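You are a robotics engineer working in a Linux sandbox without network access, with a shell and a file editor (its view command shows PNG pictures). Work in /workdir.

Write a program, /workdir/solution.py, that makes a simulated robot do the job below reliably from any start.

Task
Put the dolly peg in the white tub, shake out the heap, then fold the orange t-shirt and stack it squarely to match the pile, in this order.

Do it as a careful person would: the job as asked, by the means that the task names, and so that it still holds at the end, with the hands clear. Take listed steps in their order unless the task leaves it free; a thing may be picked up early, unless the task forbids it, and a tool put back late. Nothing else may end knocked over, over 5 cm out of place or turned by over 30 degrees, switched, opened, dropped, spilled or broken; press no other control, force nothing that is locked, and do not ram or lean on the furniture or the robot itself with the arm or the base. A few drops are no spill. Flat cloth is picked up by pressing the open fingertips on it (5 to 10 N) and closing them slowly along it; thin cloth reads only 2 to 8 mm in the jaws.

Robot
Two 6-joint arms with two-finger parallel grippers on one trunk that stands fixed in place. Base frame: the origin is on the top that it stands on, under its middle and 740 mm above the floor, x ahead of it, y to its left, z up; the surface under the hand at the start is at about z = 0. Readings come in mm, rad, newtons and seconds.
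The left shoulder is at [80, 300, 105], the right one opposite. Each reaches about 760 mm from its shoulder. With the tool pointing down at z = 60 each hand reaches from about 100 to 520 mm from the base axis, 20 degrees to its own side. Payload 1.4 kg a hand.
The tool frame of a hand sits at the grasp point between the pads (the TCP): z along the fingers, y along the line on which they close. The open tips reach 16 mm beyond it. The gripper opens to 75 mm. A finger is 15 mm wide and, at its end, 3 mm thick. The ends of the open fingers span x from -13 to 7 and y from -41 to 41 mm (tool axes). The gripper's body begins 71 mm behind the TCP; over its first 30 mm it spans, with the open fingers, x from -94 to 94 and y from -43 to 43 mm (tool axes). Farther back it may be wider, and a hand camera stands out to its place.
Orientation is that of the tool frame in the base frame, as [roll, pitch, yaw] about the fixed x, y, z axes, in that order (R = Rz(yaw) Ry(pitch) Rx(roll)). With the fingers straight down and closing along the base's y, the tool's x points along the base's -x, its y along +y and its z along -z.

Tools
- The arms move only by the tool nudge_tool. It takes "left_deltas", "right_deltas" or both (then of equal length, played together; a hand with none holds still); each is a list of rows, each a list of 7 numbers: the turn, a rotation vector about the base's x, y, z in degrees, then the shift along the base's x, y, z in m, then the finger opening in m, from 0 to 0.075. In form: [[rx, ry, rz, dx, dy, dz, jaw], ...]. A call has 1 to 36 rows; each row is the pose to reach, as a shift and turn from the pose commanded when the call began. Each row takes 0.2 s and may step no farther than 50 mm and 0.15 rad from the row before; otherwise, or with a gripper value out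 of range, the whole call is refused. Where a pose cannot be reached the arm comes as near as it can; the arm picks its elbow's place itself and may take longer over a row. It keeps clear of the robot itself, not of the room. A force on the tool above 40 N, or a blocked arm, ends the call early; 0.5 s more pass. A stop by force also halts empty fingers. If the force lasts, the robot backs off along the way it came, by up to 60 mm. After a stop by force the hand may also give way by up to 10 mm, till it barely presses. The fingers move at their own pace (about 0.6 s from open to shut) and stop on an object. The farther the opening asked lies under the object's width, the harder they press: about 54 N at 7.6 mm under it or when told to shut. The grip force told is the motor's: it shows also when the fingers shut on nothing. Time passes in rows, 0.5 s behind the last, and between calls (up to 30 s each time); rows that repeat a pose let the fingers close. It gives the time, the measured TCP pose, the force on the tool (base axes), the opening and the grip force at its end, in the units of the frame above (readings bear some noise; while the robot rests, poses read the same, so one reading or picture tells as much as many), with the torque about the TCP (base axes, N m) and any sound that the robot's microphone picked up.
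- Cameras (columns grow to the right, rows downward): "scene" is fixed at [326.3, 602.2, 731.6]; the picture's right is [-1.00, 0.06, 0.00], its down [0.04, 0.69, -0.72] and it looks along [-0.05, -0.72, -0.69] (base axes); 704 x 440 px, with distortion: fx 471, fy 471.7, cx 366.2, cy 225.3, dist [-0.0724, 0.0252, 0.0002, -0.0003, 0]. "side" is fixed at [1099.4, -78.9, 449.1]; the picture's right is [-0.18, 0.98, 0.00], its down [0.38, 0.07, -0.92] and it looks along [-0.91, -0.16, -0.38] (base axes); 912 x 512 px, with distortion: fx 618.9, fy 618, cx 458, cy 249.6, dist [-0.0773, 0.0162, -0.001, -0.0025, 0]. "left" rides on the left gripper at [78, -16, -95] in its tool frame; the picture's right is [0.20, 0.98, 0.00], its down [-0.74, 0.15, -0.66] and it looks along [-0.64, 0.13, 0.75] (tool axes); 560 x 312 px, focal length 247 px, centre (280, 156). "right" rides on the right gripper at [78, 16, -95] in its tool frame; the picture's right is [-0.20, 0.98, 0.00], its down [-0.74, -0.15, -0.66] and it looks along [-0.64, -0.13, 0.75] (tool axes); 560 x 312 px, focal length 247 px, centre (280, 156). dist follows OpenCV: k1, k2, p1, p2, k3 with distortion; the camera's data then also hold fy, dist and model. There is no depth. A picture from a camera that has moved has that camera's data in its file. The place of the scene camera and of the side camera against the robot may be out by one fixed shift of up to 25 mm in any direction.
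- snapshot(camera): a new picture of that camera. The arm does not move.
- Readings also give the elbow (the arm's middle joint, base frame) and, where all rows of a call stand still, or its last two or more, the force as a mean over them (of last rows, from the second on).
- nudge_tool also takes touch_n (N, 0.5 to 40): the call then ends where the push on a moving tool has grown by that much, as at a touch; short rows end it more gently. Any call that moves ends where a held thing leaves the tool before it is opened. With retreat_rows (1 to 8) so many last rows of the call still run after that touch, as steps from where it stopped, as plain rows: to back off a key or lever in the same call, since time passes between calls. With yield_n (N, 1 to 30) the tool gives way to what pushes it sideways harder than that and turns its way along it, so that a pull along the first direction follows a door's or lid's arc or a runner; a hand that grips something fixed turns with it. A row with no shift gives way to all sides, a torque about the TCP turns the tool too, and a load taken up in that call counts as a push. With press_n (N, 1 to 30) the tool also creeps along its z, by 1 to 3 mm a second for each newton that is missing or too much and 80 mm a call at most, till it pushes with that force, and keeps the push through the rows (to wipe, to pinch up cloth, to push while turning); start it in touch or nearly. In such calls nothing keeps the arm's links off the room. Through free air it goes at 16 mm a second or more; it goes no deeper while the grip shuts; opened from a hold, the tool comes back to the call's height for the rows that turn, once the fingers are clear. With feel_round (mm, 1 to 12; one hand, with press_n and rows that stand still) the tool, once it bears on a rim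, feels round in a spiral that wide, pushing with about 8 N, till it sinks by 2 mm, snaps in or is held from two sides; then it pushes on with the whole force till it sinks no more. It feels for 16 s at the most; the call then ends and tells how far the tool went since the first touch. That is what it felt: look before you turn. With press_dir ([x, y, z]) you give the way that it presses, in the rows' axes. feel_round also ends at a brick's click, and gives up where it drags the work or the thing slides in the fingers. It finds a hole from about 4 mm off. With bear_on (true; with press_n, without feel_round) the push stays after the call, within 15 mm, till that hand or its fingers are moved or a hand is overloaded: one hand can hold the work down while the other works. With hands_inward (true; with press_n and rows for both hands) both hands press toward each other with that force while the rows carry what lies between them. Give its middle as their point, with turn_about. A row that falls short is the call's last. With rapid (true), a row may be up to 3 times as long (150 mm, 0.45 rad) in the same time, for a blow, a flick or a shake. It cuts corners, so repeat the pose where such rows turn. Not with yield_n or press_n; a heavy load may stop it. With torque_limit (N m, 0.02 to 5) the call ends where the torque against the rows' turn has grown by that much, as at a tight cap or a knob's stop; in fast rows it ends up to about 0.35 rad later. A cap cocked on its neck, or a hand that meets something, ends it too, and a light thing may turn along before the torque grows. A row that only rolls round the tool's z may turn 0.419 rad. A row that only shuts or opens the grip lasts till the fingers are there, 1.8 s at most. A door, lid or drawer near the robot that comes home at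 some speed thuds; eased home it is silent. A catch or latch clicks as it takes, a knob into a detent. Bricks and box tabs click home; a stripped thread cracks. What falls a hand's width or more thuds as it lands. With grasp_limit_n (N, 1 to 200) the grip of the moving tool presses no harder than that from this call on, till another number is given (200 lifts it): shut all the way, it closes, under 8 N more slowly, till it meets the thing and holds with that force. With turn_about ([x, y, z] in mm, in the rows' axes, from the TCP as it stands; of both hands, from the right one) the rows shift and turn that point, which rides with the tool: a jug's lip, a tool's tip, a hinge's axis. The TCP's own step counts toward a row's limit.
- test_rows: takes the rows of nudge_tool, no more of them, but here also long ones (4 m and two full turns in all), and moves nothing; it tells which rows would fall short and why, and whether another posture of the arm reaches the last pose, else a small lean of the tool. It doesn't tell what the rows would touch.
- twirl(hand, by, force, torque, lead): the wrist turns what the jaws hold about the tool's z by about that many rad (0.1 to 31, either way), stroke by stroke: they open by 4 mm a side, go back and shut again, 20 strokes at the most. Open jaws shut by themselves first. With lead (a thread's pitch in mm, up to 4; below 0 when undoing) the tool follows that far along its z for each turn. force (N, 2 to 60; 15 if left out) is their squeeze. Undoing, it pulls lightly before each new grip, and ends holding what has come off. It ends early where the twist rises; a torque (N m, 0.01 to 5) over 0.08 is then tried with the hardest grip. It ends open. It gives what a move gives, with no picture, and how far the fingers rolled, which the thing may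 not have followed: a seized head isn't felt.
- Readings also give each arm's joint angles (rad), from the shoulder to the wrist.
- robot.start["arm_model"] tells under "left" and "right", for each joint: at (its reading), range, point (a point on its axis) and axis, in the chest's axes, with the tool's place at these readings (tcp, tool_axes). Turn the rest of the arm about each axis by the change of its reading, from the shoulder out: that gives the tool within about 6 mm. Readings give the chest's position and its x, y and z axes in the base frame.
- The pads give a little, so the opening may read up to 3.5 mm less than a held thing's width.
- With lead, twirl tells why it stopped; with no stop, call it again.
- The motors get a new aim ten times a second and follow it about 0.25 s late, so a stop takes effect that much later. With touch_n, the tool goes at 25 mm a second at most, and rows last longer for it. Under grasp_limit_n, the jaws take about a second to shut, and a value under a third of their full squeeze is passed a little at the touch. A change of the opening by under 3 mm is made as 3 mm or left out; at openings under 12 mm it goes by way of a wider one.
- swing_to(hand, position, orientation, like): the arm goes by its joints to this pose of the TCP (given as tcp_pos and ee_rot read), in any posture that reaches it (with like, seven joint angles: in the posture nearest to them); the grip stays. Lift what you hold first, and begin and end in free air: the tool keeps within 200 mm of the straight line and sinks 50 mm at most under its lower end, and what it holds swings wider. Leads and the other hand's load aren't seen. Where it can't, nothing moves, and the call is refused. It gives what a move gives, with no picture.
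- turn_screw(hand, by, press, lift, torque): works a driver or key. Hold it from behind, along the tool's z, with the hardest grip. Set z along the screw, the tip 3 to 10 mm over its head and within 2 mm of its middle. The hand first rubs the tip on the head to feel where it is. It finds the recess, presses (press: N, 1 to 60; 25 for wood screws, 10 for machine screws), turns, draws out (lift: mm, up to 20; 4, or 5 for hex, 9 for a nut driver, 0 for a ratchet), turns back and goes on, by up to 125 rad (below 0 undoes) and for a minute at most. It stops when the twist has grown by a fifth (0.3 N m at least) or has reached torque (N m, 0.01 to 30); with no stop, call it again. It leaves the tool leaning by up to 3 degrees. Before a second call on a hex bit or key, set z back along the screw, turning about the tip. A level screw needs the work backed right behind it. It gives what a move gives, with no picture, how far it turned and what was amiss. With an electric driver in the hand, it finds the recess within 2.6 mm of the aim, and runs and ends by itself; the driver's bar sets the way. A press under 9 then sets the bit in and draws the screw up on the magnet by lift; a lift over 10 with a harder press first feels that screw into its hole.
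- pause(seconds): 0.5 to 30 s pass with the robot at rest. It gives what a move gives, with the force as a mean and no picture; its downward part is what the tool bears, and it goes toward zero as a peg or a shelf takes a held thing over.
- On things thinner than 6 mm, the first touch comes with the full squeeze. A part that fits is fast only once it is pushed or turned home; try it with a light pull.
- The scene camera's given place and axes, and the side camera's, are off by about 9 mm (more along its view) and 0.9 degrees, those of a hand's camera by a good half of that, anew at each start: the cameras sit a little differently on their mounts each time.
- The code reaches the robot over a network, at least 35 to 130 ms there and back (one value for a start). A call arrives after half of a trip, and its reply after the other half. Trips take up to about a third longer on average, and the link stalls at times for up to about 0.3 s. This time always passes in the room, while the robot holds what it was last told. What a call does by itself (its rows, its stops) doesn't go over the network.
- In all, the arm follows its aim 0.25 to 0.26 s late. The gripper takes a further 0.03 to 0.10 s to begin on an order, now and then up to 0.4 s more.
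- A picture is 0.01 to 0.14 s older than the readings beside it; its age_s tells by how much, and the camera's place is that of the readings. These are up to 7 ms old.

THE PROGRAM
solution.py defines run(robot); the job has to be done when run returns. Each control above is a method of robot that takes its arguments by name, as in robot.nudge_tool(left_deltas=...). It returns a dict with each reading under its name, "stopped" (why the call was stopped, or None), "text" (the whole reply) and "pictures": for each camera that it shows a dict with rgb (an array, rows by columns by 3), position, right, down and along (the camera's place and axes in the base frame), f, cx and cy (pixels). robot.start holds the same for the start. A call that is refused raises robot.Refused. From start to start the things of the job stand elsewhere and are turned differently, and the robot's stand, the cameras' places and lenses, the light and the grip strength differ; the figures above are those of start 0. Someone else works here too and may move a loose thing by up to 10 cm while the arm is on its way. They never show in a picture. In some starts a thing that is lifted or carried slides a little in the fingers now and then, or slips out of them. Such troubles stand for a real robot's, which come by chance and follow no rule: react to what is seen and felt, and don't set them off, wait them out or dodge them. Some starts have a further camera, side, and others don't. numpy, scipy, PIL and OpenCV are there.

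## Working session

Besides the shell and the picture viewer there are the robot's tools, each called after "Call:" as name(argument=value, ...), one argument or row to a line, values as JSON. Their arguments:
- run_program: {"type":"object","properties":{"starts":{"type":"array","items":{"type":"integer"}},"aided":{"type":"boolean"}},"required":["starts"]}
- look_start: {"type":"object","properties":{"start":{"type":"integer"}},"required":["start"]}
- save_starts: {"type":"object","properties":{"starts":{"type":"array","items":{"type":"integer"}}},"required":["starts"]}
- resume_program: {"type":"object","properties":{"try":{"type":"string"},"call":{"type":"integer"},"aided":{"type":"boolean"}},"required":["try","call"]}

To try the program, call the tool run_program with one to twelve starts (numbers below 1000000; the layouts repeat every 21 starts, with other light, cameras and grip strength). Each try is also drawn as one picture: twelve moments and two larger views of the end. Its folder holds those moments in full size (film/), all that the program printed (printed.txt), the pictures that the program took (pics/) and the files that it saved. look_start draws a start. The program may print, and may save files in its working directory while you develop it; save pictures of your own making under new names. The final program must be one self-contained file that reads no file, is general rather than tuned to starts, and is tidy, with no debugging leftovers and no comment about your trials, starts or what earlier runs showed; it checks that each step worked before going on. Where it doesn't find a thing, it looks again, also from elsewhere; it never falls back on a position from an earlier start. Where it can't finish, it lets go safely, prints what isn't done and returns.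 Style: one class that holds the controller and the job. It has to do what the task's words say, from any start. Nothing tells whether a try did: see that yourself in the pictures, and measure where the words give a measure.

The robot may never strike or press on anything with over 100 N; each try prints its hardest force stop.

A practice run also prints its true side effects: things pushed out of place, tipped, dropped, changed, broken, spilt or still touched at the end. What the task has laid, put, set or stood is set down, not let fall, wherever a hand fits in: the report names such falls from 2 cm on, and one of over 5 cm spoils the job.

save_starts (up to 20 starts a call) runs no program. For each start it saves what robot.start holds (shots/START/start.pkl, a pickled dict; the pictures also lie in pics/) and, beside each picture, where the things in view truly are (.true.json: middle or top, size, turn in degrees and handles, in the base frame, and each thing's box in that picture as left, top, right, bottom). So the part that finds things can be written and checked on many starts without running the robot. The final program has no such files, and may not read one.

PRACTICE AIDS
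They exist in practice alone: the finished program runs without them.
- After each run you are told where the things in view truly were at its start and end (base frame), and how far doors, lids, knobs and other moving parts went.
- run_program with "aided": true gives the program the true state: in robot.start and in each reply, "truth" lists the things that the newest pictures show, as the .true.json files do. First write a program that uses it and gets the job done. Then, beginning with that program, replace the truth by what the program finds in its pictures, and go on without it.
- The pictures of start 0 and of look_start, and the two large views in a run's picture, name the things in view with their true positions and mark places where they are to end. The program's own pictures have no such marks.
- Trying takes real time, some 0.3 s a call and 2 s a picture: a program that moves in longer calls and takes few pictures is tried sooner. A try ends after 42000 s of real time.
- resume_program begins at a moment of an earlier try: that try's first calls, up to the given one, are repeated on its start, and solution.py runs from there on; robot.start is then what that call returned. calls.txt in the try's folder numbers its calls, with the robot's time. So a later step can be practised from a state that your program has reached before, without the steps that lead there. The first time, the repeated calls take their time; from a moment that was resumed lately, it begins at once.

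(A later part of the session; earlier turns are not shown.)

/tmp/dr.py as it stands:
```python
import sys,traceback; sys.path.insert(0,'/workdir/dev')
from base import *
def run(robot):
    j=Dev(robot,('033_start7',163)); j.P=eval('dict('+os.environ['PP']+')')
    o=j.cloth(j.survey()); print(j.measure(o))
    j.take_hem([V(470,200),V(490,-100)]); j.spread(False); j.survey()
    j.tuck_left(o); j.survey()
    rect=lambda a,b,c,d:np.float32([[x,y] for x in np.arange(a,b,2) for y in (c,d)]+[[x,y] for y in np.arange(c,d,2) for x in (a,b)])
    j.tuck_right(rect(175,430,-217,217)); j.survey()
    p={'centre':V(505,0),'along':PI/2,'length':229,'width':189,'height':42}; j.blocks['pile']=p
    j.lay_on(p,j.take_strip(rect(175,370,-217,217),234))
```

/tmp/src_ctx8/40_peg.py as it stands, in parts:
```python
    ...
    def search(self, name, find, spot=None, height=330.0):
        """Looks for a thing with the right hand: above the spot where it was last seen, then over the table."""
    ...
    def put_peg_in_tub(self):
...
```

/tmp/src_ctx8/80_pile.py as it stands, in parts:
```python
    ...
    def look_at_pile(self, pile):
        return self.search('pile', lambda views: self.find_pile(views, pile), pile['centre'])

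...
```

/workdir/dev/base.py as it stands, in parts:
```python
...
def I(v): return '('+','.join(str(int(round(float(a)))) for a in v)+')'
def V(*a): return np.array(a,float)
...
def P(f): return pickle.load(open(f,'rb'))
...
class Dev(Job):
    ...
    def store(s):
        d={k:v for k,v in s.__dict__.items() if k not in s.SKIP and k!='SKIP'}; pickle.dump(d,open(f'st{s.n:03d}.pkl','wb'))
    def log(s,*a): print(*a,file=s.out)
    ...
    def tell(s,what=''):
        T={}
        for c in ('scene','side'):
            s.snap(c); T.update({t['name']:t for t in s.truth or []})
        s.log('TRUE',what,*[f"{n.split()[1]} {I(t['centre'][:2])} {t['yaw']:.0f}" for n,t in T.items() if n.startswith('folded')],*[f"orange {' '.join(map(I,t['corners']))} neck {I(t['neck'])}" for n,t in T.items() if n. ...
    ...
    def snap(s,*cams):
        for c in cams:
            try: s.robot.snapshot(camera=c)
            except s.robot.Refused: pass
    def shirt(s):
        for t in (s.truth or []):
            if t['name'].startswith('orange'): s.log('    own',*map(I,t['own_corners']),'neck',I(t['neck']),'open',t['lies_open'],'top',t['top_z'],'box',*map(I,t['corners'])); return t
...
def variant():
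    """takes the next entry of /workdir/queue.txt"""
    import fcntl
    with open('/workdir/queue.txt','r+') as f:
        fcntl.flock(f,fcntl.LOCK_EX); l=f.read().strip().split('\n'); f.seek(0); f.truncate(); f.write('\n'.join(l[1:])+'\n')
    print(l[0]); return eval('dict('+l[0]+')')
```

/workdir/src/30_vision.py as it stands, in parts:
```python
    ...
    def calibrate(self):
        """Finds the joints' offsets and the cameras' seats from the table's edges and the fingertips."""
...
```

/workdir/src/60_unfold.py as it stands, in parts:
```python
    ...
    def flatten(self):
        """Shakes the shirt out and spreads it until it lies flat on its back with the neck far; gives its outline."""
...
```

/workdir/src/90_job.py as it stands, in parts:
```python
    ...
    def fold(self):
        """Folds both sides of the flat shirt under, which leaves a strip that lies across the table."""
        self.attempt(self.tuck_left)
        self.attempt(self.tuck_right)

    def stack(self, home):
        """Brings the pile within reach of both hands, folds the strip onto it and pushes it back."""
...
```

View /workdir/view/a.png

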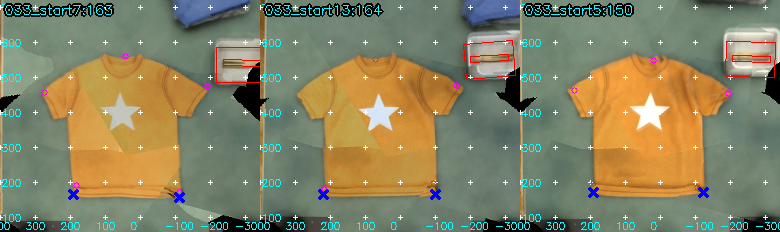

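```bash
cd /workdir; cat > solution.py <<'EOF'
import sys,traceback; sys.path.insert(0,'/workdir/dev')
from base import *
class D(Dev):
    def lay_on(s,p,span):
        s.log('LAY',I(p['centre']),round(np.degrees(p['along'])),round(span)); s.snap('side'); Job.lay_on(s,p,span); s.tell('laid')
    def release(s,*a,**k):
        s.log('RELEASE',s.n,sys._getframe(1).f_code.co_name); s.snap('scene'); Job.release(s,*a,**k)
    def hang(s,*a):
        r=Job.hang(s,*a); s.log('HUNG',s.n,sys._getframe(1).f_code.co_name,round(r)); s.snap('side'); return r
    def survey(s):
        if time.time()-s.t0>4300: raise RuntimeError('dev time')
        v=Job.survey(s); s.log('LOOK',s.n,sys._getframe(1).f_code.co_name); s.snap('side'); s.shirt(); return v
    def measure(s,o):
        m=Job.measure(s,o); s.log('MEASURE',I(m['origin']),m['axes'][1],I([m['width'],m['length'],cv2.contourArea(o)])); return m
def run(robot):
    j=D(robot); j.P=dict(t1=(32,18),t2=(32,18),t3=(40,14),trail=0.0,twist=0,lean=0.2,way=((50,85),(120,150),(180,150),(150,90),(95,48),(45,24),(12,8))); j.P.update(variant()); j.log('P',j.P)
    try:
        j.calibrate(); j.put_peg_in_tub(); home=j.look_at_pile(j.search('pile',j.find_pile,V(700,-200))); j.home=j.blocks['pile']=home; j.log('HOME',I(home['centre']),round(np.degrees(home['along'])),I([home['length'],home['width']]))
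        j.flatten(); j.fold()
        j.stack(home); j.tell('end')
    except Exception as e: print(j.n,repr(e)); j.log(traceback.format_exc()); j.snap('scene','side')
    j.store()
EOF
python3 - <<'EOF'
W2="way=((40,85),(100,140),(150,160),(190,160),(170,110),(120,65),(60,32),(12,8))"
L=[]
for i in range(12):
    a=['','trail=0.45'][i%2]; b=['','t1=(42,24),t2=(42,24)'][i//2%2]; c=['twist=0','twist=0.8,lean=0.4,t3=(36,18)','twist=1.15,lean=0.5,t3=(36,20)'][i%3]; d=W2 if i>=6 and i%4 in(0,3) else ''
    L.append(','.join(x for x in (a,b,c,d) if x))
open('/workdir/queue.txt','w').write('\n'.join(L)+'\n'); print('\n'.join(L))
EOF
for t in "twist=0.8,lean=0.4" "twist=1.15,lean=0.5"; do SOL=/tmp/dr.py PP="t1=(32,18),t2=(32,18),t3=(40,14),trail=0.45,$t,way=((50,85),(120,150),(180,150),(150,90),(95,48),(45,24),(12,8))" python3 dev/dry.py 7 033_start7 163 2>/dev/null | grep -v survey | grep -E "tuck|lay_on|23[4-9]"; done
```

```text
twist=0
trail=0.45,twist=0.8,lean=0.4,t3=(36,18)
t1=(42,24),t2=(42,24),twist=1.15,lean=0.5,t3=(36,20)
trail=0.45,t1=(42,24),t2=(42,24),twist=0
twist=0.8,lean=0.4,t3=(36,18)
trail=0.45,twist=1.15,lean=0.5,t3=(36,20)
t1=(42,24),t2=(42,24),twist=0
trail=0.45,t1=(42,24),t2=(42,24),twist=0.8,lean=0.4,t3=(36,18),way=((40,85),(100,140),(150,160),(190,160),(170,110),(120,65),(60,32),(12,8))
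twist=1.15,lean=0.5,t3=(36,20),way=((40,85),(100,140),(150,160),(190,160),(170,110),(120,65),(60,32),(12,8))
trail=0.45,twist=0
t1=(42,24),t2=(42,24),twist=0.8,lean=0.4,t3=(36,18)
trail=0.45,t1=(42,24),t2=(42,24),twist=1.15,lean=0.5,t3=(36,20),way=((40,85),(100,140),(150,160),(190,160),(170,110),(120,65),(60,32),(12,8))
[201] send<shake  |l (320,234,378) |r (320,-146,378) gap (243,100,140) (65,-34,-68)(-6,-91,40) (55,50,-67)(8,-83,-56)
[202] send<tuck_left  |l (181,252,27) |r (179,-249,27) gap (258,100,-7) (-1,-51,-86)(-42,-78,47) (2,7,-100)(-3,-100,-7)
[221] send<tuck_right  |l (363,206,23) |r (363,-206,23) gap (223,52,40) (-38,-26,-89)(-10,97,-24) (-38,26,-89)(-12,-97,-23)
[222] send<release  |l (363,206,23) |r (363,-206,23) gap (239,52,151) (-38,-26,-89)(-10,97,-24) (-38,26,-89)(-12,-97,-23)
[223] send<release  |l (354,210,90) |r (360,-209,94) gap (239,68,142) (-24,-26,-94)(-7,97,-25) (-24,29,-93)(-14,-95,-26)
[234] send<pinch  |l (187,-13,61) |r (362,-20,59) gap (23,61,63) (28,-27,-92)(-66,64,-39) (-28,27,-92)(66,-64,-39)
[235] send<pinch  |l (186,-12,41) |r (361,-21,39) gap (38,42,132) (28,-27,-92)(-66,64,-39) (-28,27,-92)(66,-64,-39)
[236] send<pinch  |l (173,13,-4) |r (357,-28,-6) gap (48,14,117) (25,-22,-94)(-67,66,-33) (-30,24,-92)(65,-65,-38)
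[237] send<pinch  |l (177,3,-23) |r (356,-28,-29) gap (65,12,119) (25,-22,-94)(-67,66,-33) (-30,24,-92)(65,-65,-38)
[238] send<pinch  |l (177,3,-23) |r (356,-28,-29) gap (65,12,119) (25,-22,-94)(-67,66,-33) (-30,24,-92)(65,-65,-38)
[239] send<pinch  |l (187,-12,48) |r (357,-17,50) gap (42,24,128) (28,-27,-92)(-66,64,-39) (-28,27,-92)(66,-64,-39)
[240] send<lay_on  |l (414,-41,124) |r (585,-57,118) gap (25,67,101) (38,-44,-81)(-59,57,-58) (5,55,-83)(63,-67,-40)
[241] send<lay_on  |l (415,-101,60) |r (587,-122,67) gap (38,50,189) (38,-44,-81)(-59,57,-58) (5,55,-83)(63,-67,-40)
[201] send<shake  |l (320,234,378) |r (320,-146,378) gap (243,100,140) (65,-34,-68)(-6,-91,40) (55,50,-67)(8,-83,-56)
[202] send<tuck_left  |l (181,252,27) |r (179,-249,27) gap (258,100,-7) (-1,-51,-86)(-42,-78,47) (2,7,-100)(-3,-100,-7)
[221] send<tuck_right  |l (363,206,23) |r (363,-206,23) gap (223,52,40) (-38,-26,-89)(-10,97,-24) (-38,26,-89)(-12,-97,-23)
[222] send<release  |l (363,206,23) |r (363,-206,23) gap (239,52,151) (-38,-26,-89)(-10,97,-24) (-38,26,-89)(-12,-97,-23)
[223] send<release  |l (354,210,90) |r (360,-209,94) gap (239,68,142) (-24,-26,-94)(-7,97,-25) (-24,29,-93)(-14,-95,-26)
[234] send<pinch  |l (183,-13,61) |r (355,-24,64) gap (16,65,60) (40,-29,-87)(-70,52,-49) (-29,16,-94)(83,-45,-33)
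[235] send<pinch  |l (183,-12,41) |r (361,-18,40) gap (44,42,124) (40,-29,-87)(-70,52,-49) (-29,16,-94)(83,-45,-33)
[236] send<pinch  |l (167,15,-7) |r (360,-27,-5) gap (57,1,115) (37,-23,-90)(-71,55,-43) (-30,13,-94)(82,-46,-33)
[237] send<pinch  |l (170,4,-28) |r (359,-28,-28) gap (63,-18,110) (37,-23,-90)(-71,55,-43) (-30,13,-94)(82,-46,-33)
[238] send<pinch  |l (170,4,-28) |r (359,-28,-28) gap (63,-18,110) (37,-23,-90)(-71,55,-43) (-30,13,-94)(82,-46,-33)
[239] send<pinch  |l (183,-13,48) |r (360,-19,51) gap (51,25,119) (40,-29,-87)(-70,52,-49) (-29,16,-94)(83,-45,-33)
[240] send<lay_on  |l (413,-45,129) |r (582,-55,117) gap (29,72,110) (52,-38,-77)(-73,27,-63) (6,51,-86)(64,-68,-35)
[241] send<lay_on  |l (409,-105,59) |r (586,-121,67) gap (38,49,185) (52,-38,-77)(-73,27,-63) (6,51,-86)(64,-68,-35)
```

Call:
run_program(
  starts=[0,2,3,5,6,7,8,10,13,14,19,20],
  aided=true,
)

```text
start 0: the program ran to its end; ended at 769 s after 600 calls; force stops 0; side effects: tee pile was pushed out of place; tee pile was pushed out of place; picture: runs/035_start0/film.png
truly, at the start (base frame, mm): dolly peg middle [442.0, -236.0, 9.0], turned -20.0 degrees; dolly tub top [552.0, -265.0, 4.0], turned -1.0 degrees; orange t-shirt middle [254.0, -203.0, 32.0], its own corners (two of the hem, then the upper outer ends) [[250.0, -124.0, 1.0], [259.0, -196.0, 1.0], [156.0, -252.0, 1.0], [331.0, -148.0, 1.0]], the middle of its top edge [232.0, -287.0, 5.0], 21% lying open; white tub middle [552.0, -265.0, 23.0], turned -1.0 degrees; folded blue t-shirt middle [807.0, -180.0, 31.0], turned -5.0 degrees; folded white t-shirt middle [819.0, -182.0, 10.0], turned -7.0 degrees
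truly, at the end (base frame, mm): dolly peg middle [558.0, -261.0, 13.0], turned -179.0 degrees; orange t-shirt middle [740.0, -56.0, 51.0], its own corners (two of the hem, then the upper outer ends) [[671.0, -24.0, 58.0], [812.0, -63.0, 28.0], [803.0, -13.0, 1.0], [662.0, 35.0, 42.0]], the middle of its top edge [833.0, 13.0, 34.0], 34% lying open; folded white t-shirt middle [631.0, -26.0, 10.0], turned -45.0 degrees; folded blue t-shirt middle [713.0, -65.0, 32.0], turned -48.0 degrees; white tub middle [552.0, -265.0, 23.0], turned -1.0 degrees
twist=0

start 2: the program ran to its end; ended at 630 s after 477 calls; force stops 0; side effects: tee pile was pushed out of place; tee pile was pushed out of place; picture: runs/035_start2/film.png
truly, at the start (base frame, mm): dolly peg middle [447.0, -257.0, 9.0], turned -1.0 degrees; dolly tub top [536.0, -271.0, 4.0], turned 1.0 degrees; orange t-shirt middle [254.0, -203.0, 32.0], its own corners (two of the hem, then the upper outer ends) [[250.0, -124.0, 1.0], [259.0, -196.0, 1.0], [156.0, -252.0, 1.0], [331.0, -148.0, 1.0]], the middle of its top edge [232.0, -287.0, 5.0], 21% lying open; white tub middle [536.0, -271.0, 23.0], turned 1.0 degrees; folded blue t-shirt middle [763.0, -242.0, 31.0], turned 20.0 degrees; folded white t-shirt middle [769.0, -239.0, 10.0], turned 17.0 degrees
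truly, at the end (base frame, mm): dolly peg middle [540.0, -265.0, 13.0], turned 0.0 degrees; dolly tub top [536.0, -271.0, 4.0], turned 1.0 degrees; orange t-shirt middle [734.0, -124.0, 47.0], its own corners (two of the hem, then the upper outer ends) [[642.0, -111.0, 50.0], [790.0, -6.0, 10.0], [742.0, -76.0, 46.0], [639.0, -107.0, 54.0]], the middle of its top edge [750.0, -4.0, 52.0], 31% lying open; folded white t-shirt middle [625.0, 5.0, 10.0], turned 13.0 degrees; folded blue t-shirt middle [714.0, -114.0, 27.0], turned 14.0 degrees; white tub middle [536.0, -271.0, 23.0], turned 1.0 degrees
trail=0.45,t1=(42,24),t2=(42,24),twist=1.15,lean=0.5,t3=(36,20),way=((40,85),(100,140),(150,160),(190,160),(170,110),(120,65),(60,32),(12,8))

start 3: the program ran to its end; ended at 640 s after 483 calls; force stops 2, the hardest at 60 N; side effects: tee pile was pushed out of place; tee pile was pushed out of place; picture: runs/035_start3/film.png
truly, at the start (base frame, mm): dolly peg middle [444.0, -224.0, 9.0], turned 10.0 degrees; dolly tub top [545.0, -240.0, 4.0], turned -1.0 degrees; orange t-shirt middle [254.0, -203.0, 32.0], its own corners (two of the hem, then the upper outer ends) [[250.0, -124.0, 1.0], [259.0, -196.0, 1.0], [156.0, -252.0, 1.0], [331.0, -148.0, 1.0]], the middle of its top edge [232.0, -287.0, 5.0], 21% lying open; white tub middle [545.0, -240.0, 23.0], turned -1.0 degrees; folded blue t-shirt middle [812.0, -163.0, 31.0], turned 30.0 degrees
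truly, at the end (base frame, mm): dolly peg middle [547.0, -235.0, 13.0], turned -1.0 degrees; dolly tub top [545.0, -240.0, 4.0], turned -1.0 degrees; orange t-shirt middle [771.0, -79.0, 53.0], its own corners (two of the hem, then the upper outer ends) [[660.0, -60.0, 43.0], [814.0, -23.0, 55.0], [783.0, 36.0, 42.0], [709.0, -32.0, 48.0]], the middle of its top edge [761.0, 45.0, 41.0], 35% lying open; folded white t-shirt middle [692.0, -3.0, 10.0], turned -2.0 degrees; folded blue t-shirt middle [755.0, -83.0, 31.0], turned 10.0 degrees; white tub middle [545.0, -240.0, 23.0], turned -1.0 degrees
twist=1.15,lean=0.5,t3=(36,20),way=((40,85),(100,140),(150,160),(190,160),(170,110),(120,65),(60,32),(12,8))

start 5: the program ran to its end; ended at 415 s after 322 calls; force stops 0; side effects: tee pile was pushed out of place; star tee is still touched; picture: runs/035_start5/film.png
truly, at the start (base frame, mm): dolly peg middle [454.0, -317.0, 9.0], turned 17.0 degrees; dolly tub top [552.0, -258.0, 4.0], turned -1.0 degrees; orange t-shirt middle [254.0, -203.0, 32.0], its own corners (two of the hem, then the upper outer ends) [[250.0, -124.0, 1.0], [259.0, -196.0, 1.0], [156.0, -252.0, 1.0], [331.0, -148.0, 1.0]], the middle of its top edge [232.0, -287.0, 5.0], 21% lying open; white tub middle [552.0, -258.0, 23.0], turned -1.0 degrees; folded blue t-shirt middle [797.0, -202.0, 31.0], turned -3.0 degrees; folded white t-shirt middle [808.0, -204.0, 10.0], turned -6.0 degrees
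truly, at the end (base frame, mm): dolly peg middle [559.0, -258.0, 13.0], turned -1.0 degrees; dolly tub top [552.0, -258.0, 4.0], turned -1.0 degrees; orange t-shirt middle [339.0, 70.0, 153.0], its own corners (two of the hem, then the upper outer ends) [[335.0, -18.0, 51.0], [346.0, 13.0, 117.0], [344.0, 87.0, 138.0], [271.0, 105.0, 20.0]], the middle of its top edge [384.0, 73.0, 40.0], 16% lying open; folded blue t-shirt middle [476.0, -7.0, 31.0], turned -4.0 degrees; folded white t-shirt middle [492.0, -8.0, 10.0], turned -6.0 degrees; white tub middle [552.0, -258.0, 23.0], turned -1.0 degrees
trail=0.45,twist=0.8,lean=0.4,t3=(36,18)
320 Mishap('a move was cut short')

start 6: the program ran to its end; ended at 897 s after 682 calls; force stops 3, the hardest at 40 N; side effects: tee pile was pushed out of place; tee pile was pushed out of place; picture: runs/035_start6/film.png
truly, at the start (base frame, mm): dolly peg middle [446.0, -257.0, 9.0], turned 2.0 degrees; dolly tub top [544.0, -294.0, 4.0], turned 2.0 degrees; orange t-shirt middle [254.0, -203.0, 32.0], its own corners (two of the hem, then the upper outer ends) [[250.0, -124.0, 1.0], [259.0, -196.0, 1.0], [156.0, -252.0, 1.0], [331.0, -148.0, 1.0]], the middle of its top edge [232.0, -287.0, 5.0], 21% lying open; white tub middle [544.0, -294.0, 23.0], turned 2.0 degrees; folded blue t-shirt middle [763.0, -157.0, 31.0], turned 5.0 degrees; folded white t-shirt middle [768.0, -155.0, 10.0], turned 2.0 degrees
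truly, at the end (base frame, mm): dolly peg middle [550.0, -288.0, 13.0], turned 3.0 degrees; dolly tub top [544.0, -294.0, 4.0], turned 2.0 degrees; orange t-shirt middle [601.0, -52.0, 30.0], its own corners (two of the hem, then the upper outer ends) [[572.0, -32.0, 36.0], [649.0, -20.0, 19.0], [641.0, 7.0, 25.0], [565.0, -16.0, 38.0]], the middle of its top edge [623.0, 82.0, 5.0], 29% lying open; folded blue t-shirt middle [540.0, -3.0, 10.0], turned 77.0 degrees; white tub middle [544.0, -294.0, 23.0], turned 2.0 degrees; folded white t-shirt middle [498.0, 232.0, 10.0], turned -6.0 degrees
trail=0.45,t1=(42,24),t2=(42,24),twist=0
181 the cloth is not in the fingers

start 7: the program ran to its end; ended at 788 s after 551 calls; force stops 0; side effects: tee pile was pushed out of place; picture: runs/035_start7/film.png
truly, at the start (base frame, mm): dolly peg middle [435.0, -298.0, 9.0], turned -18.0 degrees; dolly tub top [536.0, -287.0, 4.0], turned 0.0 degrees; orange t-shirt middle [254.0, -203.0, 32.0], its own corners (two of the hem, then the upper outer ends) [[250.0, -124.0, 1.0], [259.0, -196.0, 1.0], [156.0, -252.0, 1.0], [331.0, -148.0, 1.0]], the middle of its top edge [232.0, -287.0, 5.0], 21% lying open; white tub middle [536.0, -287.0, 23.0], turned 0.0 degrees; folded blue t-shirt middle [745.0, -189.0, 31.0], turned 17.0 degrees; folded white t-shirt middle [749.0, -187.0, 10.0], turned 14.0 degrees
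truly, at the end (base frame, mm): dolly peg middle [540.0, -295.0, 13.0], turned 179.0 degrees; dolly tub top [537.0, -287.0, 4.0], turned -1.0 degrees; orange t-shirt middle [711.0, -35.0, 52.0], its own corners (two of the hem, then the upper outer ends) [[624.0, -31.0, 42.0], [789.0, 5.0, 43.0], [717.0, 33.0, 52.0], [638.0, -18.0, 52.0]], the middle of its top edge [694.0, 88.0, 35.0], 34% lying open; folded blue t-shirt middle [712.0, -31.0, 31.0], turned 7.0 degrees; folded white t-shirt middle [702.0, -27.0, 10.0], turned 7.0 degrees; white tub middle [537.0, -287.0, 23.0], turned -1.0 degrees
twist=0.8,lean=0.4,t3=(36,18)
175 the cloth is not in the fingers

start 8: the program ran to its end; ended at 603 s after 431 calls; force stops 1, the hardest at 40 N; side effects: tee pile was pushed out of place; tee pile was pushed out of place; picture: runs/035_start8/film.png
truly, at the start (base frame, mm): dolly peg middle [446.0, -225.0, 9.0], turned 15.0 degrees; dolly tub top [552.0, -299.0, 4.0], turned -3.0 degrees; orange t-shirt middle [254.0, -203.0, 32.0], its own corners (two of the hem, then the upper outer ends) [[250.0, -124.0, 1.0], [259.0, -196.0, 1.0], [156.0, -252.0, 1.0], [331.0, -148.0, 1.0]], the middle of its top edge [232.0, -287.0, 5.0], 21% lying open; white tub middle [552.0, -299.0, 23.0], turned -3.0 degrees; folded blue t-shirt middle [770.0, -216.0, 31.0], turned 27.0 degrees; folded white t-shirt middle [781.0, -214.0, 10.0], turned 24.0 degrees
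truly, at the end (base frame, mm): dolly peg middle [557.0, -300.0, 13.0], turned -4.0 degrees; dolly tub top [552.0, -299.0, 4.0], turned -3.0 degrees; orange t-shirt middle [782.0, -227.0, 34.0], its own corners (two of the hem, then the upper outer ends) [[718.0, -312.0, 22.0], [835.0, -152.0, 19.0], [811.0, -123.0, 1.0], [750.0, -223.0, 38.0]], the middle of its top edge [735.0, -194.0, 23.0], 33% lying open; white tub middle [552.0, -299.0, 23.0], turned -3.0 degrees; folded blue t-shirt middle [744.0, -216.0, 10.0], turned 25.0 degrees; folded white t-shirt middle [878.0, -401.0, -18.0], turned 34.0 degrees
trail=0.45,twist=0

start 10: the program ran to its end; ended at 251 s after 187 calls; force stops 0; side effects: none; picture: runs/035_start10/film.png
truly, at the start (base frame, mm): dolly peg middle [438.0, -308.0, 9.0], turned 5.0 degrees; dolly tub top [544.0, -263.0, 4.0], turned 9.0 degrees; orange t-shirt middle [254.0, -203.0, 32.0], its own corners (two of the hem, then the upper outer ends) [[250.0, -124.0, 1.0], [259.0, -196.0, 1.0], [156.0, -252.0, 1.0], [331.0, -148.0, 1.0]], the middle of its top edge [232.0, -287.0, 5.0], 21% lying open; white tub middle [544.0, -263.0, 23.0], turned 9.0 degrees; folded blue t-shirt middle [730.0, -194.0, 31.0], turned 8.0 degrees; folded white t-shirt middle [733.0, -192.0, 10.0], turned 5.0 degrees
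truly, at the end (base frame, mm): dolly peg middle [545.0, -261.0, 13.0], turned 8.0 degrees; dolly tub top [544.0, -263.0, 4.0], turned 9.0 degrees; orange t-shirt middle [315.0, 62.0, 7.0], its own corners (two of the hem, then the upper outer ends) [[398.0, 207.0, 21.0], [206.0, 192.0, 6.0], [142.0, -40.0, 8.0], [555.0, 74.0, 1.0]], the middle of its top edge [386.0, -40.0, 2.0], 68% lying open; white tub middle [544.0, -263.0, 23.0], turned 9.0 degrees
t1=(42,24),t2=(42,24),twist=0
  return _methods._mean(a, axis=axis, dtype=dtype,
  ret = ret.dtype.type(ret / rcount)
185 ValueError('cannot convert float NaN to integer')

start 13: the program ran to its end; ended at 733 s after 536 calls; force stops 0; side effects: tee pile was pushed out of place; tee pile was pushed out of place; picture: runs/035_start13/film.png
truly, at the start (base frame, mm): dolly peg middle [452.0, -244.0, 9.0], turned 11.0 degrees; dolly tub top [550.0, -255.0, 4.0], turned 4.0 degrees; orange t-shirt middle [254.0, -203.0, 32.0], its own corners (two of the hem, then the upper outer ends) [[250.0, -124.0, 1.0], [259.0, -196.0, 1.0], [156.0, -252.0, 1.0], [331.0, -148.0, 1.0]], the middle of its top edge [232.0, -287.0, 5.0], 21% lying open; white tub middle [550.0, -255.0, 23.0], turned 4.0 degrees; folded blue t-shirt middle [734.0, -267.0, 31.0], turned 7.0 degrees; folded white t-shirt middle [738.0, -265.0, 10.0], turned 4.0 degrees
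truly, at the end (base frame, mm): dolly peg middle [558.0, -254.0, 13.0], turned 1.0 degrees; dolly tub top [555.0, -256.0, 4.0], turned 2.0 degrees; orange t-shirt middle [756.0, -37.0, 51.0], its own corners (two of the hem, then the upper outer ends) [[641.0, -38.0, 33.0], [837.0, 6.0, 5.0], [788.0, 46.0, 55.0], [628.0, -60.0, 32.0]], the middle of its top edge [740.0, 86.0, 55.0], 34% lying open; folded white t-shirt middle [629.0, -9.0, 10.0], turned -23.0 degrees; white tub middle [555.0, -256.0, 23.0], turned 2.0 degrees; folded blue t-shirt middle [752.0, -47.0, 26.0], turned 14.0 degrees
trail=0.45,t1=(42,24),t2=(42,24),twist=0.8,lean=0.4,t3=(36,18),way=((40,85),(100,140),(150,160),(190,160),(170,110),(120,65),(60,32),(12,8))

start 14: the program ran to its end; ended at 631 s after 501 calls; force stops 0; side effects: tee pile was pushed out of place; tee pile was pushed out of place; picture: runs/035_start14/film.png
truly, at the start (base frame, mm): dolly peg middle [434.0, -286.0, 9.0], turned -8.0 degrees; dolly tub top [550.0, -284.0, 4.0], turned -8.0 degrees; orange t-shirt middle [254.0, -203.0, 32.0], its own corners (two of the hem, then the upper outer ends) [[250.0, -124.0, 1.0], [259.0, -196.0, 1.0], [156.0, -252.0, 1.0], [331.0, -148.0, 1.0]], the middle of its top edge [232.0, -287.0, 5.0], 21% lying open; white tub middle [550.0, -284.0, 23.0], turned -8.0 degrees; folded blue t-shirt middle [776.0, -214.0, 31.0], turned 8.0 degrees; folded white t-shirt middle [780.0, -212.0, 10.0], turned 5.0 degrees
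truly, at the end (base frame, mm): dolly peg middle [553.0, -285.0, 13.0], turned -7.0 degrees; dolly tub top [549.0, -284.0, 4.0], turned -7.0 degrees; orange t-shirt middle [734.0, -18.0, 55.0], its own corners (two of the hem, then the upper outer ends) [[663.0, -2.0, 43.0], [806.0, 50.0, 43.0], [746.0, 44.0, 44.0], [570.0, 37.0, 29.0]], the middle of its top edge [807.0, 77.0, 45.0], 35% lying open; white tub middle [549.0, -284.0, 23.0], turned -7.0 degrees
trail=0.45,twist=1.15,lean=0.5,t3=(36,20)
499 RuntimeError('the pile was not found')

start 19: the program ran to its end; ended at 746 s after 518 calls; force stops 3, the hardest at 40 N; side effects: tee pile was pushed out of place; tee pile was pushed out of place; picture: runs/035_start19/film.png
truly, at the start (base frame, mm): dolly peg middle [450.0, -277.0, 9.0], turned 3.0 degrees; dolly tub top [542.0, -281.0, 4.0], turned -7.0 degrees; orange t-shirt middle [254.0, -203.0, 32.0], its own corners (two of the hem, then the upper outer ends) [[250.0, -124.0, 1.0], [259.0, -196.0, 1.0], [156.0, -252.0, 1.0], [331.0, -148.0, 1.0]], the middle of its top edge [232.0, -287.0, 5.0], 21% lying open; white tub middle [542.0, -281.0, 23.0], turned -7.0 degrees; folded blue t-shirt middle [756.0, -229.0, 31.0], turned -7.0 degrees; folded white t-shirt middle [770.0, -232.0, 10.0], turned -9.0 degrees
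truly, at the end (base frame, mm): dolly peg middle [543.0, -277.0, 13.0], turned -7.0 degrees; dolly tub top [542.0, -281.0, 4.0], turned -7.0 degrees; orange t-shirt middle [723.0, -103.0, 45.0], its own corners (two of the hem, then the upper outer ends) [[725.0, -14.0, 49.0], [771.0, -71.0, 1.0], [744.0, -69.0, 42.0], [737.0, -32.0, 69.0]], the middle of its top edge [808.0, -29.0, 27.0], 26% lying open; folded white t-shirt middle [595.0, -43.0, 10.0], turned -27.0 degrees; folded blue t-shirt middle [676.0, -67.0, 32.0], turned -32.0 degrees; white tub middle [542.0, -281.0, 23.0], turned -7.0 degrees
t1=(42,24),t2=(42,24),twist=0.8,lean=0.4,t3=(36,18)
142 the cloth is not in the fingers

start 20: the program ran to its end; ended at 535 s after 399 calls; force stops 0; side effects: tee pile was pushed out of place; tee pile was pushed out of place; picture: runs/035_start20/film.png
truly, at the start (base frame, mm): dolly peg middle [435.0, -228.0, 9.0], turned -7.0 degrees; dolly tub top [549.0, -244.0, 4.0], turned 3.0 degrees; orange t-shirt middle [254.0, -203.0, 32.0], its own corners (two of the hem, then the upper outer ends) [[250.0, -124.0, 1.0], [259.0, -196.0, 1.0], [156.0, -252.0, 1.0], [331.0, -148.0, 1.0]], the middle of its top edge [232.0, -287.0, 5.0], 21% lying open; white tub middle [549.0, -244.0, 23.0], turned 3.0 degrees; folded blue t-shirt middle [800.0, -194.0, 31.0], turned 35.0 degrees; folded white t-shirt middle [811.0, -192.0, 10.0], turned 33.0 degrees
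truly, at the end (base frame, mm): dolly peg middle [552.0, -243.0, 13.0], turned -179.0 degrees; dolly tub top [549.0, -245.0, 4.0], turned 3.0 degrees; orange t-shirt middle [819.0, -222.0, 52.0], its own corners (two of the hem, then the upper outer ends) [[825.0, -116.0, 55.0], [899.0, -280.0, 23.0], [873.0, -214.0, 42.0], [848.0, -92.0, 42.0]], the middle of its top edge [929.0, -202.0, 35.0], 33% lying open; white tub middle [549.0, -245.0, 23.0], turned 3.0 degrees; folded white t-shirt middle [746.0, -163.0, 10.0], turned -48.0 degrees; folded blue t-shirt middle [820.0, -208.0, 32.0], turned -69.0 degrees
t1=(42,24),t2=(42,24),twist=1.15,lean=0.5,t3=(36,20)
```

```bash
cd /workdir; ls runs | tail -13; for k in 0 2 3 5 6 7 8 10 13 14 19 20; do echo "== $k $(head -1 runs/035_start$k/printed.txt)"; grep -E "^(LOOK|MISHAP|LAY|MEASURE)" runs/035_start$k/log.txt | tr '\n' ';' | cut -c1-600; echo; tail -1 runs/035_start$k/log.txt | cut -c1-100; grep -oE "t=[0-9]+/[0-9]+" runs/035_start$k/log.txt | tail -1; done
```

```text
034_start9
035_start0
035_start10
035_start13
035_start14
035_start19
035_start2
035_start20
035_start3
035_start5
035_start6
035_start7
035_start8
== 0 twist=0
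LOOK 83 flatten;LOOK 137 flatten;LOOK 167 flatten;MEASURE (177,62) [ 0.99 -0.1 ] (304,401,127164);LOOK 177 attempt;MEASURE (176,62) [ 0.99 -0.1 ] (303,403,127530);LOOK 208 attempt;LOOK 231 stack;LOOK 417 attempt;LAY (464,-4) 85 153;LOOK 445 stack;

TRUE end white (631,-26) -45 blue (713,-65) -48 orange (697,-201,50) (878,-11,8) (704,55,55) (580,-8
t=768/3107
== 2 trail=0.45,t1=(42,24),t2=(42,24),twist=1.15,lean=0.5,t3=(36,20),way=((40,85),(100,140),(150,160),(190,160),(170,110),(120,65),(60,32),(12,8))
LOOK 79 flatten;LOOK 132 flatten;LOOK 162 flatten;MEASURE (160,63) [ 0.99 -0.13] (307,419,130484);LOOK 172 attempt;MEASURE (157,63) [ 0.99 -0.13] (307,420,130354);LOOK 201 attempt;LOOK 224 stack;LOOK 294 attempt;LAY (490,4) 94 143;LOOK 322 stack;

TRUE end white (625,5) 13 blue (714,-114) 14 orange (667,-239,37) (841,-202,35) (797,13,33) (596,-60
t=630/3163
== 3 twist=1.15,lean=0.5,t3=(36,20),way=((40,85),(100,140),(150,160),(190,160),(170,110),(120,65),(60,32),(12,8))
LOOK 75 flatten;LOOK 126 flatten;LOOK 156 flatten;MEASURE (144,22) [1.   0.03] (306,430,135026);LOOK 166 attempt;MEASURE (142,22) [1.   0.03] (306,433,135372);LOOK 195 attempt;LOOK 218 stack;LOOK 298 attempt;LAY (497,0) 98 123;LOOK 326 stack;

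TRUE end white (692,-3) -2 blue (755,-83) 10 orange (693,-191,51) (863,-164,50) (872,34,19) (629,-24
t=640/2912
== 5 trail=0.45,twist=0.8,lean=0.4,t3=(36,18)
LOOK 75 flatten;LOOK 126 flatten;LOOK 156 flatten;MEASURE (142,29) [1.   0.01] (312,433,135642);LOOK 166 attempt;MEASURE (140,28) [1.   0.02] (312,434,135404);LOOK 196 attempt;LOOK 219 stack;LOOK 309 attempt;LAY (480,-3) 88 108;


t=415/2314
== 6 trail=0.45,t1=(42,24),t2=(42,24),twist=0
LOOK 75 flatten;LOOK 132 flatten;LOOK 162 flatten;MEASURE (168,61) [ 1.   -0.07] (304,414,133682);LOOK 172 attempt;MEASURE (168,60) [ 1.   -0.07] (304,413,133618);MISHAP the cloth is not in the fingers;LOOK 195 attempt;MEASURE (173,65) [ 1.   -0.08] (313,410,134582);LOOK 224 attempt;LOOK 247 stack;LOOK 485 attempt;LAY (466,8) 89 159;LOOK 513 stack;

TRUE end blue (540,-3) 77 white (498,232) -6 orange (512,-148,19) (706,-128,12) (676,90,6) (552,90,3
t=896/3559
== 7 twist=0.8,lean=0.4,t3=(36,18)
LOOK 75 flatten;LOOK 127 flatten;LOOK 156 flatten;MEASURE (175,52) [ 1.   -0.02] (318,403,134406);LOOK 166 attempt;MEASURE (174,52) [ 1.   -0.02] (317,402,133922);MISHAP the cloth is not in the fingers;LOOK 189 attempt;MEASURE (176,56) [ 1.   -0.02] (315,407,135072);LOOK 219 attempt;LOOK 242 stack;LOOK 348 attempt;LAY (472,-8) 94 128;LOOK 376 stack;

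TRUE end blue (712,-31) 7 white (702,-27) 7 orange (647,-163,48) (817,-123,53) (796,101,47) (612,56,
t=788/3182
== 8 trail=0.45,twist=0
LOOK 75 flatten;LOOK 128 flatten;LOOK 158 flatten;MEASURE (156,65) [ 1.   -0.02] (306,423,135578);LOOK 168 attempt;MEASURE (154,65) [ 1.   -0.01] (306,424,136348);LOOK 197 attempt;LOOK 220 stack;LOOK 278 attempt;LAY (459,7) 110 127;LOOK 306 stack;

TRUE end blue (744,-216) 25 white (878,-401) 34 orange (750,-374,24) (895,-247,22) (760,-59,16) (663
t=602/2880
== 10 t1=(42,24),t2=(42,24),twist=0
LOOK 75 flatten;LOOK 122 flatten;LOOK 157 flatten;LOOK 184 flatten;


t=250/2068
== 13 trail=0.45,t1=(42,24),t2=(42,24),twist=0.8,lean=0.4,t3=(36,18),way=((40,85),(100,140),(150,160),(190,160),(170,110),(120,65),(60,32),(12,8))
LOOK 93 flatten;LOOK 146 flatten;LOOK 176 flatten;MEASURE (173,50) [1.   0.05] (314,404,133606);LOOK 186 attempt;MEASURE (172,52) [1.   0.04] (312,404,132896);LOOK 214 attempt;LOOK 237 stack;LOOK 343 attempt;LAY (474,-2) 94 105;LOOK 371 stack;

TRUE end white (629,-9) -23 blue (752,-47) 14 orange (740,-168,43) (881,-13,28) (759,91,55) (603,-79
t=732/3304
== 14 trail=0.45,twist=1.15,lean=0.5,t3=(36,20)
LOOK 75 flatten;LOOK 126 flatten;LOOK 158 flatten;MEASURE (170,50) [ 1.   -0.03] (313,408,129776);LOOK 168 attempt;MEASURE (168,50) [ 1.   -0.04] (313,408,129866);LOOK 197 attempt;LOOK 220 stack;LOOK 338 attempt;LAY (472,-7) 92 106;LOOK 366 stack;


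t=631/2892
== 19 t1=(42,24),t2=(42,24),twist=0.8,lean=0.4,t3=(36,18)
LOOK 75 flatten;LOOK 133 flatten;MISHAP the cloth is not in the fingers;LOOK 156 flatten;LOOK 185 flatten;MEASURE (174,43) [ 1.   -0.07] (306,401,126538);LOOK 195 attempt;MEASURE (173,45) [ 1.   -0.09] (305,402,126346);LOOK 224 attempt;LOOK 247 stack;LOOK 321 attempt;LAY (505,7) 83 147;LOOK 349 stack;

TRUE end white (595,-43) -27 blue (676,-67) -32 orange (704,-232,20) (845,-76,1) (697,17,54) (607,-1
t=745/3446
== 20 t1=(42,24),t2=(42,24),twist=1.15,lean=0.5,t3=(36,20)
LOOK 75 flatten;LOOK 128 flatten;LOOK 157 flatten;MEASURE (152,35) [1.   0.04] (318,433,143156);LOOK 167 attempt;MEASURE (150,35) [1.   0.04] (317,434,143422);LOOK 195 attempt;LOOK 218 stack;LOOK 292 attempt;LAY (515,-3) 105 134;LOOK 320 stack;

TRUE end white (746,-163) -48 blue (820,-208) -69 orange (755,-339,56) (943,-289,20) (844,-80,46) (7
t=534/2763
```

```bash
cd /workdir; S=0.62 X="(80,620)" Y="(-300,320)" python3 dev/sv.py 035_start0:208 035_start2:201 035_start3:195 035_start5:196 035_start6:224 035_start7:219 035_start8:197 035_start13:214 035_start14:197 035_start19:224 035_start20:195; cp view/a.png view/b.png;  S=0.62 X="(80,620)" Y="(-300,320)" python3 dev/sv.py 035_start0:231 035_start2:224 035_start3:218 035_start5:219 035_start6:247 035_start7:242 035_start8:220 035_start13:237 035_start14:220 035_start19:247 035_start20:218
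```

```text
(no output)
```

View /workdir/view/b.png

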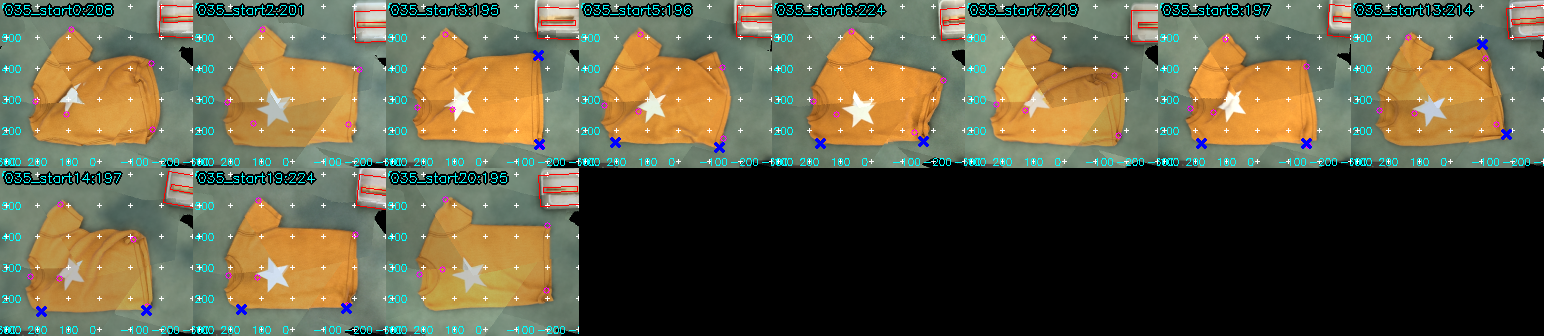

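View /workdir/view/a.png

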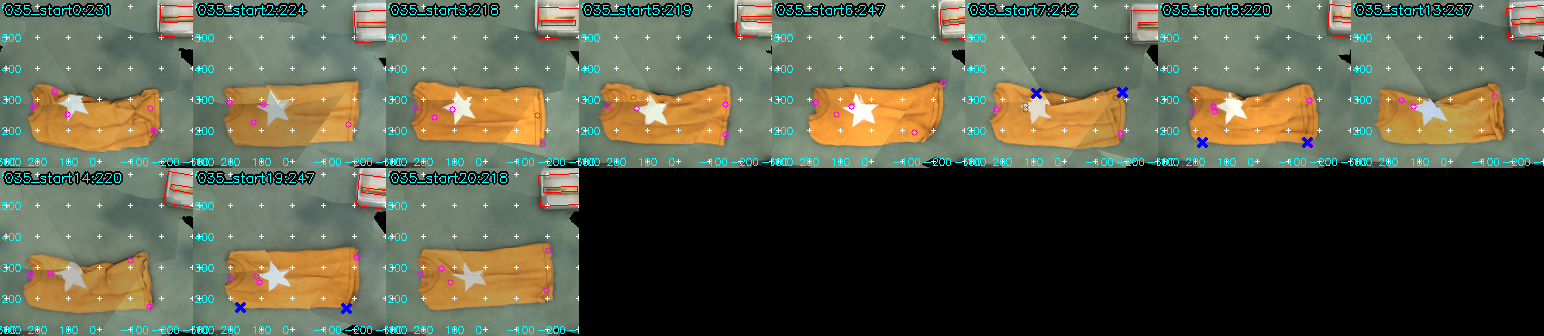

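```bash
cd /workdir; S=0.9 X="(300,680)" Y="(-200,220)" python3 dev/sv.py 035_start0:445 035_start2:322 035_start3:326 035_start6:513 035_start7:376 035_start8:306 035_start13:371 035_start14:366 035_start19:349 035_start20:320; for k in 2 20; do echo == $k; grep -E "^(STROKE|TRUE|LAY|HOME)" runs/035_start$k/log.txt | cut -c1-110; done
```

```text
== 2
HOME (769,-244) 110 (224,187)
STROKE right pile (769,-244) 110 (224,187) at (746,-187) by (-66,108) heading 9
TRUE  blue (705,-135) 25 white (716,-133) 23 orange (165,-189,6) (357,-208,9) (336,218,10) (168,184,20) neck (
STROKE right pile (709,-135) 118 (223,180) at (696,-106) by (-72,110) heading 17
TRUE  blue (647,-40) 28 white (660,-39) 25 orange (165,-189,6) (357,-208,9) (336,218,10) (168,184,20) neck (29
STROKE right pile (650,-40) 120 (222,180) at (618,-33) by (-107,96) heading 26
TRUE  blue (556,47) 28 white (570,48) 26 orange (165,-189,6) (357,-208,9) (336,218,10) (168,184,20) neck (291,
STROKE right pile (558,46) 120 (224,183) at (553,-37) by (-101,-33) heading 28
TRUE  blue (498,-6) 1 white (509,-9) -1 orange (165,-189,6) (357,-208,9) (336,218,10) (168,184,20) neck (291,2
STROKE right pile (499,-9) 92 (224,187) at (535,35) by (-20,17) heading 35
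TRUE  blue (490,6) 4 white (499,6) 1 orange (165,-189,6) (357,-208,9) (336,218,10) (168,184,20) neck (291,204,
LAY (490,4) 94 143
TRUE laid blue (490,6) 4 white (499,6) 1 orange (408,-100,51) (589,-108,59) (595,107,24) (389,87,54) neck (546
STROKE left pile (506,1) 99 (230,224) at (345,51) by (138,1) heading -37
TRUE  orange (592,-176,57) (717,2,23) (538,100,53) (450,-77,55) neck (676,24,43)
STROKE right pile (584,-38) 63 (247,224) at (409,-48) by (123,-44) heading 31
TRUE  white (589,-1) 22 blue (636,6) -3 orange (545,-92,52) (727,-121,57) (753,94,22) (548,96,54) neck (707,95
STROKE right pile (648,-29) 85 (232,180) at (521,2) by (113,-25) heading 31
TRUE  white (591,1) 21 blue (639,7) -4 orange (556,-99,55) (728,-122,57) (758,93,23) (553,99,54) neck (711,95,
STROKE right pile (652,-13) 85 (232,210) at (507,-4) by (117,-20) heading 31
TRUE  white (594,2) 20 blue (642,8) -5 orange (558,-98,55) (730,-122,57) (762,93,23) (550,94,45) neck (714,95,
STROKE right pile (655,-6) 84 (233,224) at (504,11) by (120,-25) heading 32
TRUE  white (595,3) 20 blue (645,8) -5 orange (731,-122,57) (765,92,23) (559,101,54) (549,-87,52) neck (717,94
STROKE right pile (661,-7) 89 (239,223) at (510,-23) by (101,-13) heading 29
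TRUE  white (611,9) 19 blue (694,24) 9 orange (628,-90,62) (813,-80,51) (789,135,12) (586,87,53) neck (744,127
STROKE left pile (713,13) 101 (222,220) at (697,164) by (7,-137) heading -22
TRUE  orange (664,-235,38) (837,-198,31) (790,16,27) (593,-55,54) neck (748,0,49)
STROKE left pile (722,-98) 109 (216,216) at (656,35) by (21,-91) heading -26
TRUE  white (614,8) 17 blue (709,-107) 14 orange (665,-235,38) (837,-199,32) (792,15,29) (594,-56,54) neck (74
STROKE left pile (727,-106) 109 (240,220) at (655,39) by (21,-95) heading -26
TRUE  white (616,8) 16 blue (710,-108) 15 orange (665,-236,37) (838,-200,32) (792,15,29) (594,-57,54) neck (74
STROKE left pile (728,-106) 109 (240,222) at (657,39) by (20,-94) heading -26
TRUE  white (618,7) 15 blue (711,-109) 15 orange (665,-236,37) (838,-200,33) (793,15,30) (594,-57,55) neck (74
STROKE left pile (728,-106) 108 (239,223) at (653,37) by (20,-98) heading -26
TRUE  white (620,7) 15 blue (712,-111) 14 orange (666,-237,37) (839,-201,34) (794,14,31) (595,-58,55) neck (74
STROKE left pile (729,-108) 109 (241,223) at (654,36) by (20,-95) heading -26
TRUE  white (622,6) 14 blue (713,-112) 14 orange (666,-238,37) (840,-201,34) (795,14,32) (595,-59,55) neck (75
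STROKE left pile (729,-107) 108 (240,225) at (653,36) by (20,-98) heading -26
TRUE  white (624,5) 13 blue (713,-113) 14 orange (667,-238,37) (840,-202,35) (796,13,33) (596,-60,55) neck (75
STROKE left pile (729,-108) 108 (241,223) at (655,36) by (20,-95) heading -26
TRUE  white (625,5) 12 blue (714,-114) 14 orange (667,-239,37) (841,-202,35) (797,13,33) (596,-60,55) neck (75
TRUE end white (625,5) 13 blue (714,-114) 14 orange (667,-239,37) (841,-202,35) (797,13,33) (596,-60,55) neck 
== 20
HOME (792,-204) 126 (221,184)
STROKE right pile (792,-204) 126 (221,184) at (718,-173) by (-82,109) heading 11
TRUE  blue (718,-115) 19 white (723,-114) 16 orange (204,-213,10) (384,-202,14) (362,205,10) (175,190,6) neck 
STROKE right pile (714,-126) 110 (218,183) at (698,-143) by (-36,110) heading 14
TRUE  blue (692,-16) 13 white (702,-44) 12 orange (204,-213,10) (384,-202,14) (362,205,10) (175,190,6) neck (2
STROKE right pile (690,-33) 104 (205,181) at (645,-10) by (-110,60) heading 26
TRUE  blue (601,34) 16 white (615,6) 15 orange (204,-213,10) (384,-202,14) (362,205,10) (175,190,6) neck (276,
STROKE right pile (598,22) 106 (217,183) at (569,-4) by (-98,-18) heading 30
TRUE  blue (519,5) 16 white (533,-23) 14 orange (204,-213,10) (384,-202,14) (362,205,10) (175,190,6) neck (276
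LAY (515,-3) 105 134
TRUE laid white (533,-23) 14 blue (519,5) 16 orange (464,-103,62) (636,-80,48) (610,112,39) (388,37,29) neck (
STROKE left pile (514,-3) 103 (258,227) at (357,-5) by (135,32) heading -41
TRUE  orange (664,-137,48) (725,48,39) (507,85,36) (494,-76,58) neck (643,82,43)
STROKE left pile (591,-14) 93 (253,220) at (439,10) by (131,16) heading -34
TRUE  orange (652,-174,48) (791,-39,38) (616,96,35) (529,-40,59) neck (735,30,43)
STROKE right pile (647,-40) 136 (264,229) at (513,69) by (112,-81) heading 13
TRUE  white (645,-67) -40 blue (713,-75) -41 orange (712,-221,47) (856,-90,38) (669,52,35) (594,-82,61) neck (
STROKE left pile (704,-81) 134 (267,228) at (624,84) by (86,-68) heading -22
TRUE  orange (686,-241,48) (857,-147,38) (696,38,33) (604,-78,61) neck (821,-65,43)
STROKE right pile (714,-107) 123 (274,227) at (594,27) by (84,-111) heading 0
TRUE  white (746,-163) -49 blue (815,-205) -64 orange (758,-339,47) (942,-274,38) (813,-66,32) (703,-166,61) n
STROKE right pile (801,-205) 111 (275,230) at (695,-362) by (52,17) heading -4
TRUE  blue (820,-208) -69 white (746,-163) -48 orange (755,-339,56) (943,-289,20) (844,-80,46) (705,-186,62) n
TRUE end white (746,-163) -48 blue (820,-208) -69 orange (755,-339,56) (943,-289,20) (844,-80,46) (705,-186,62
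```

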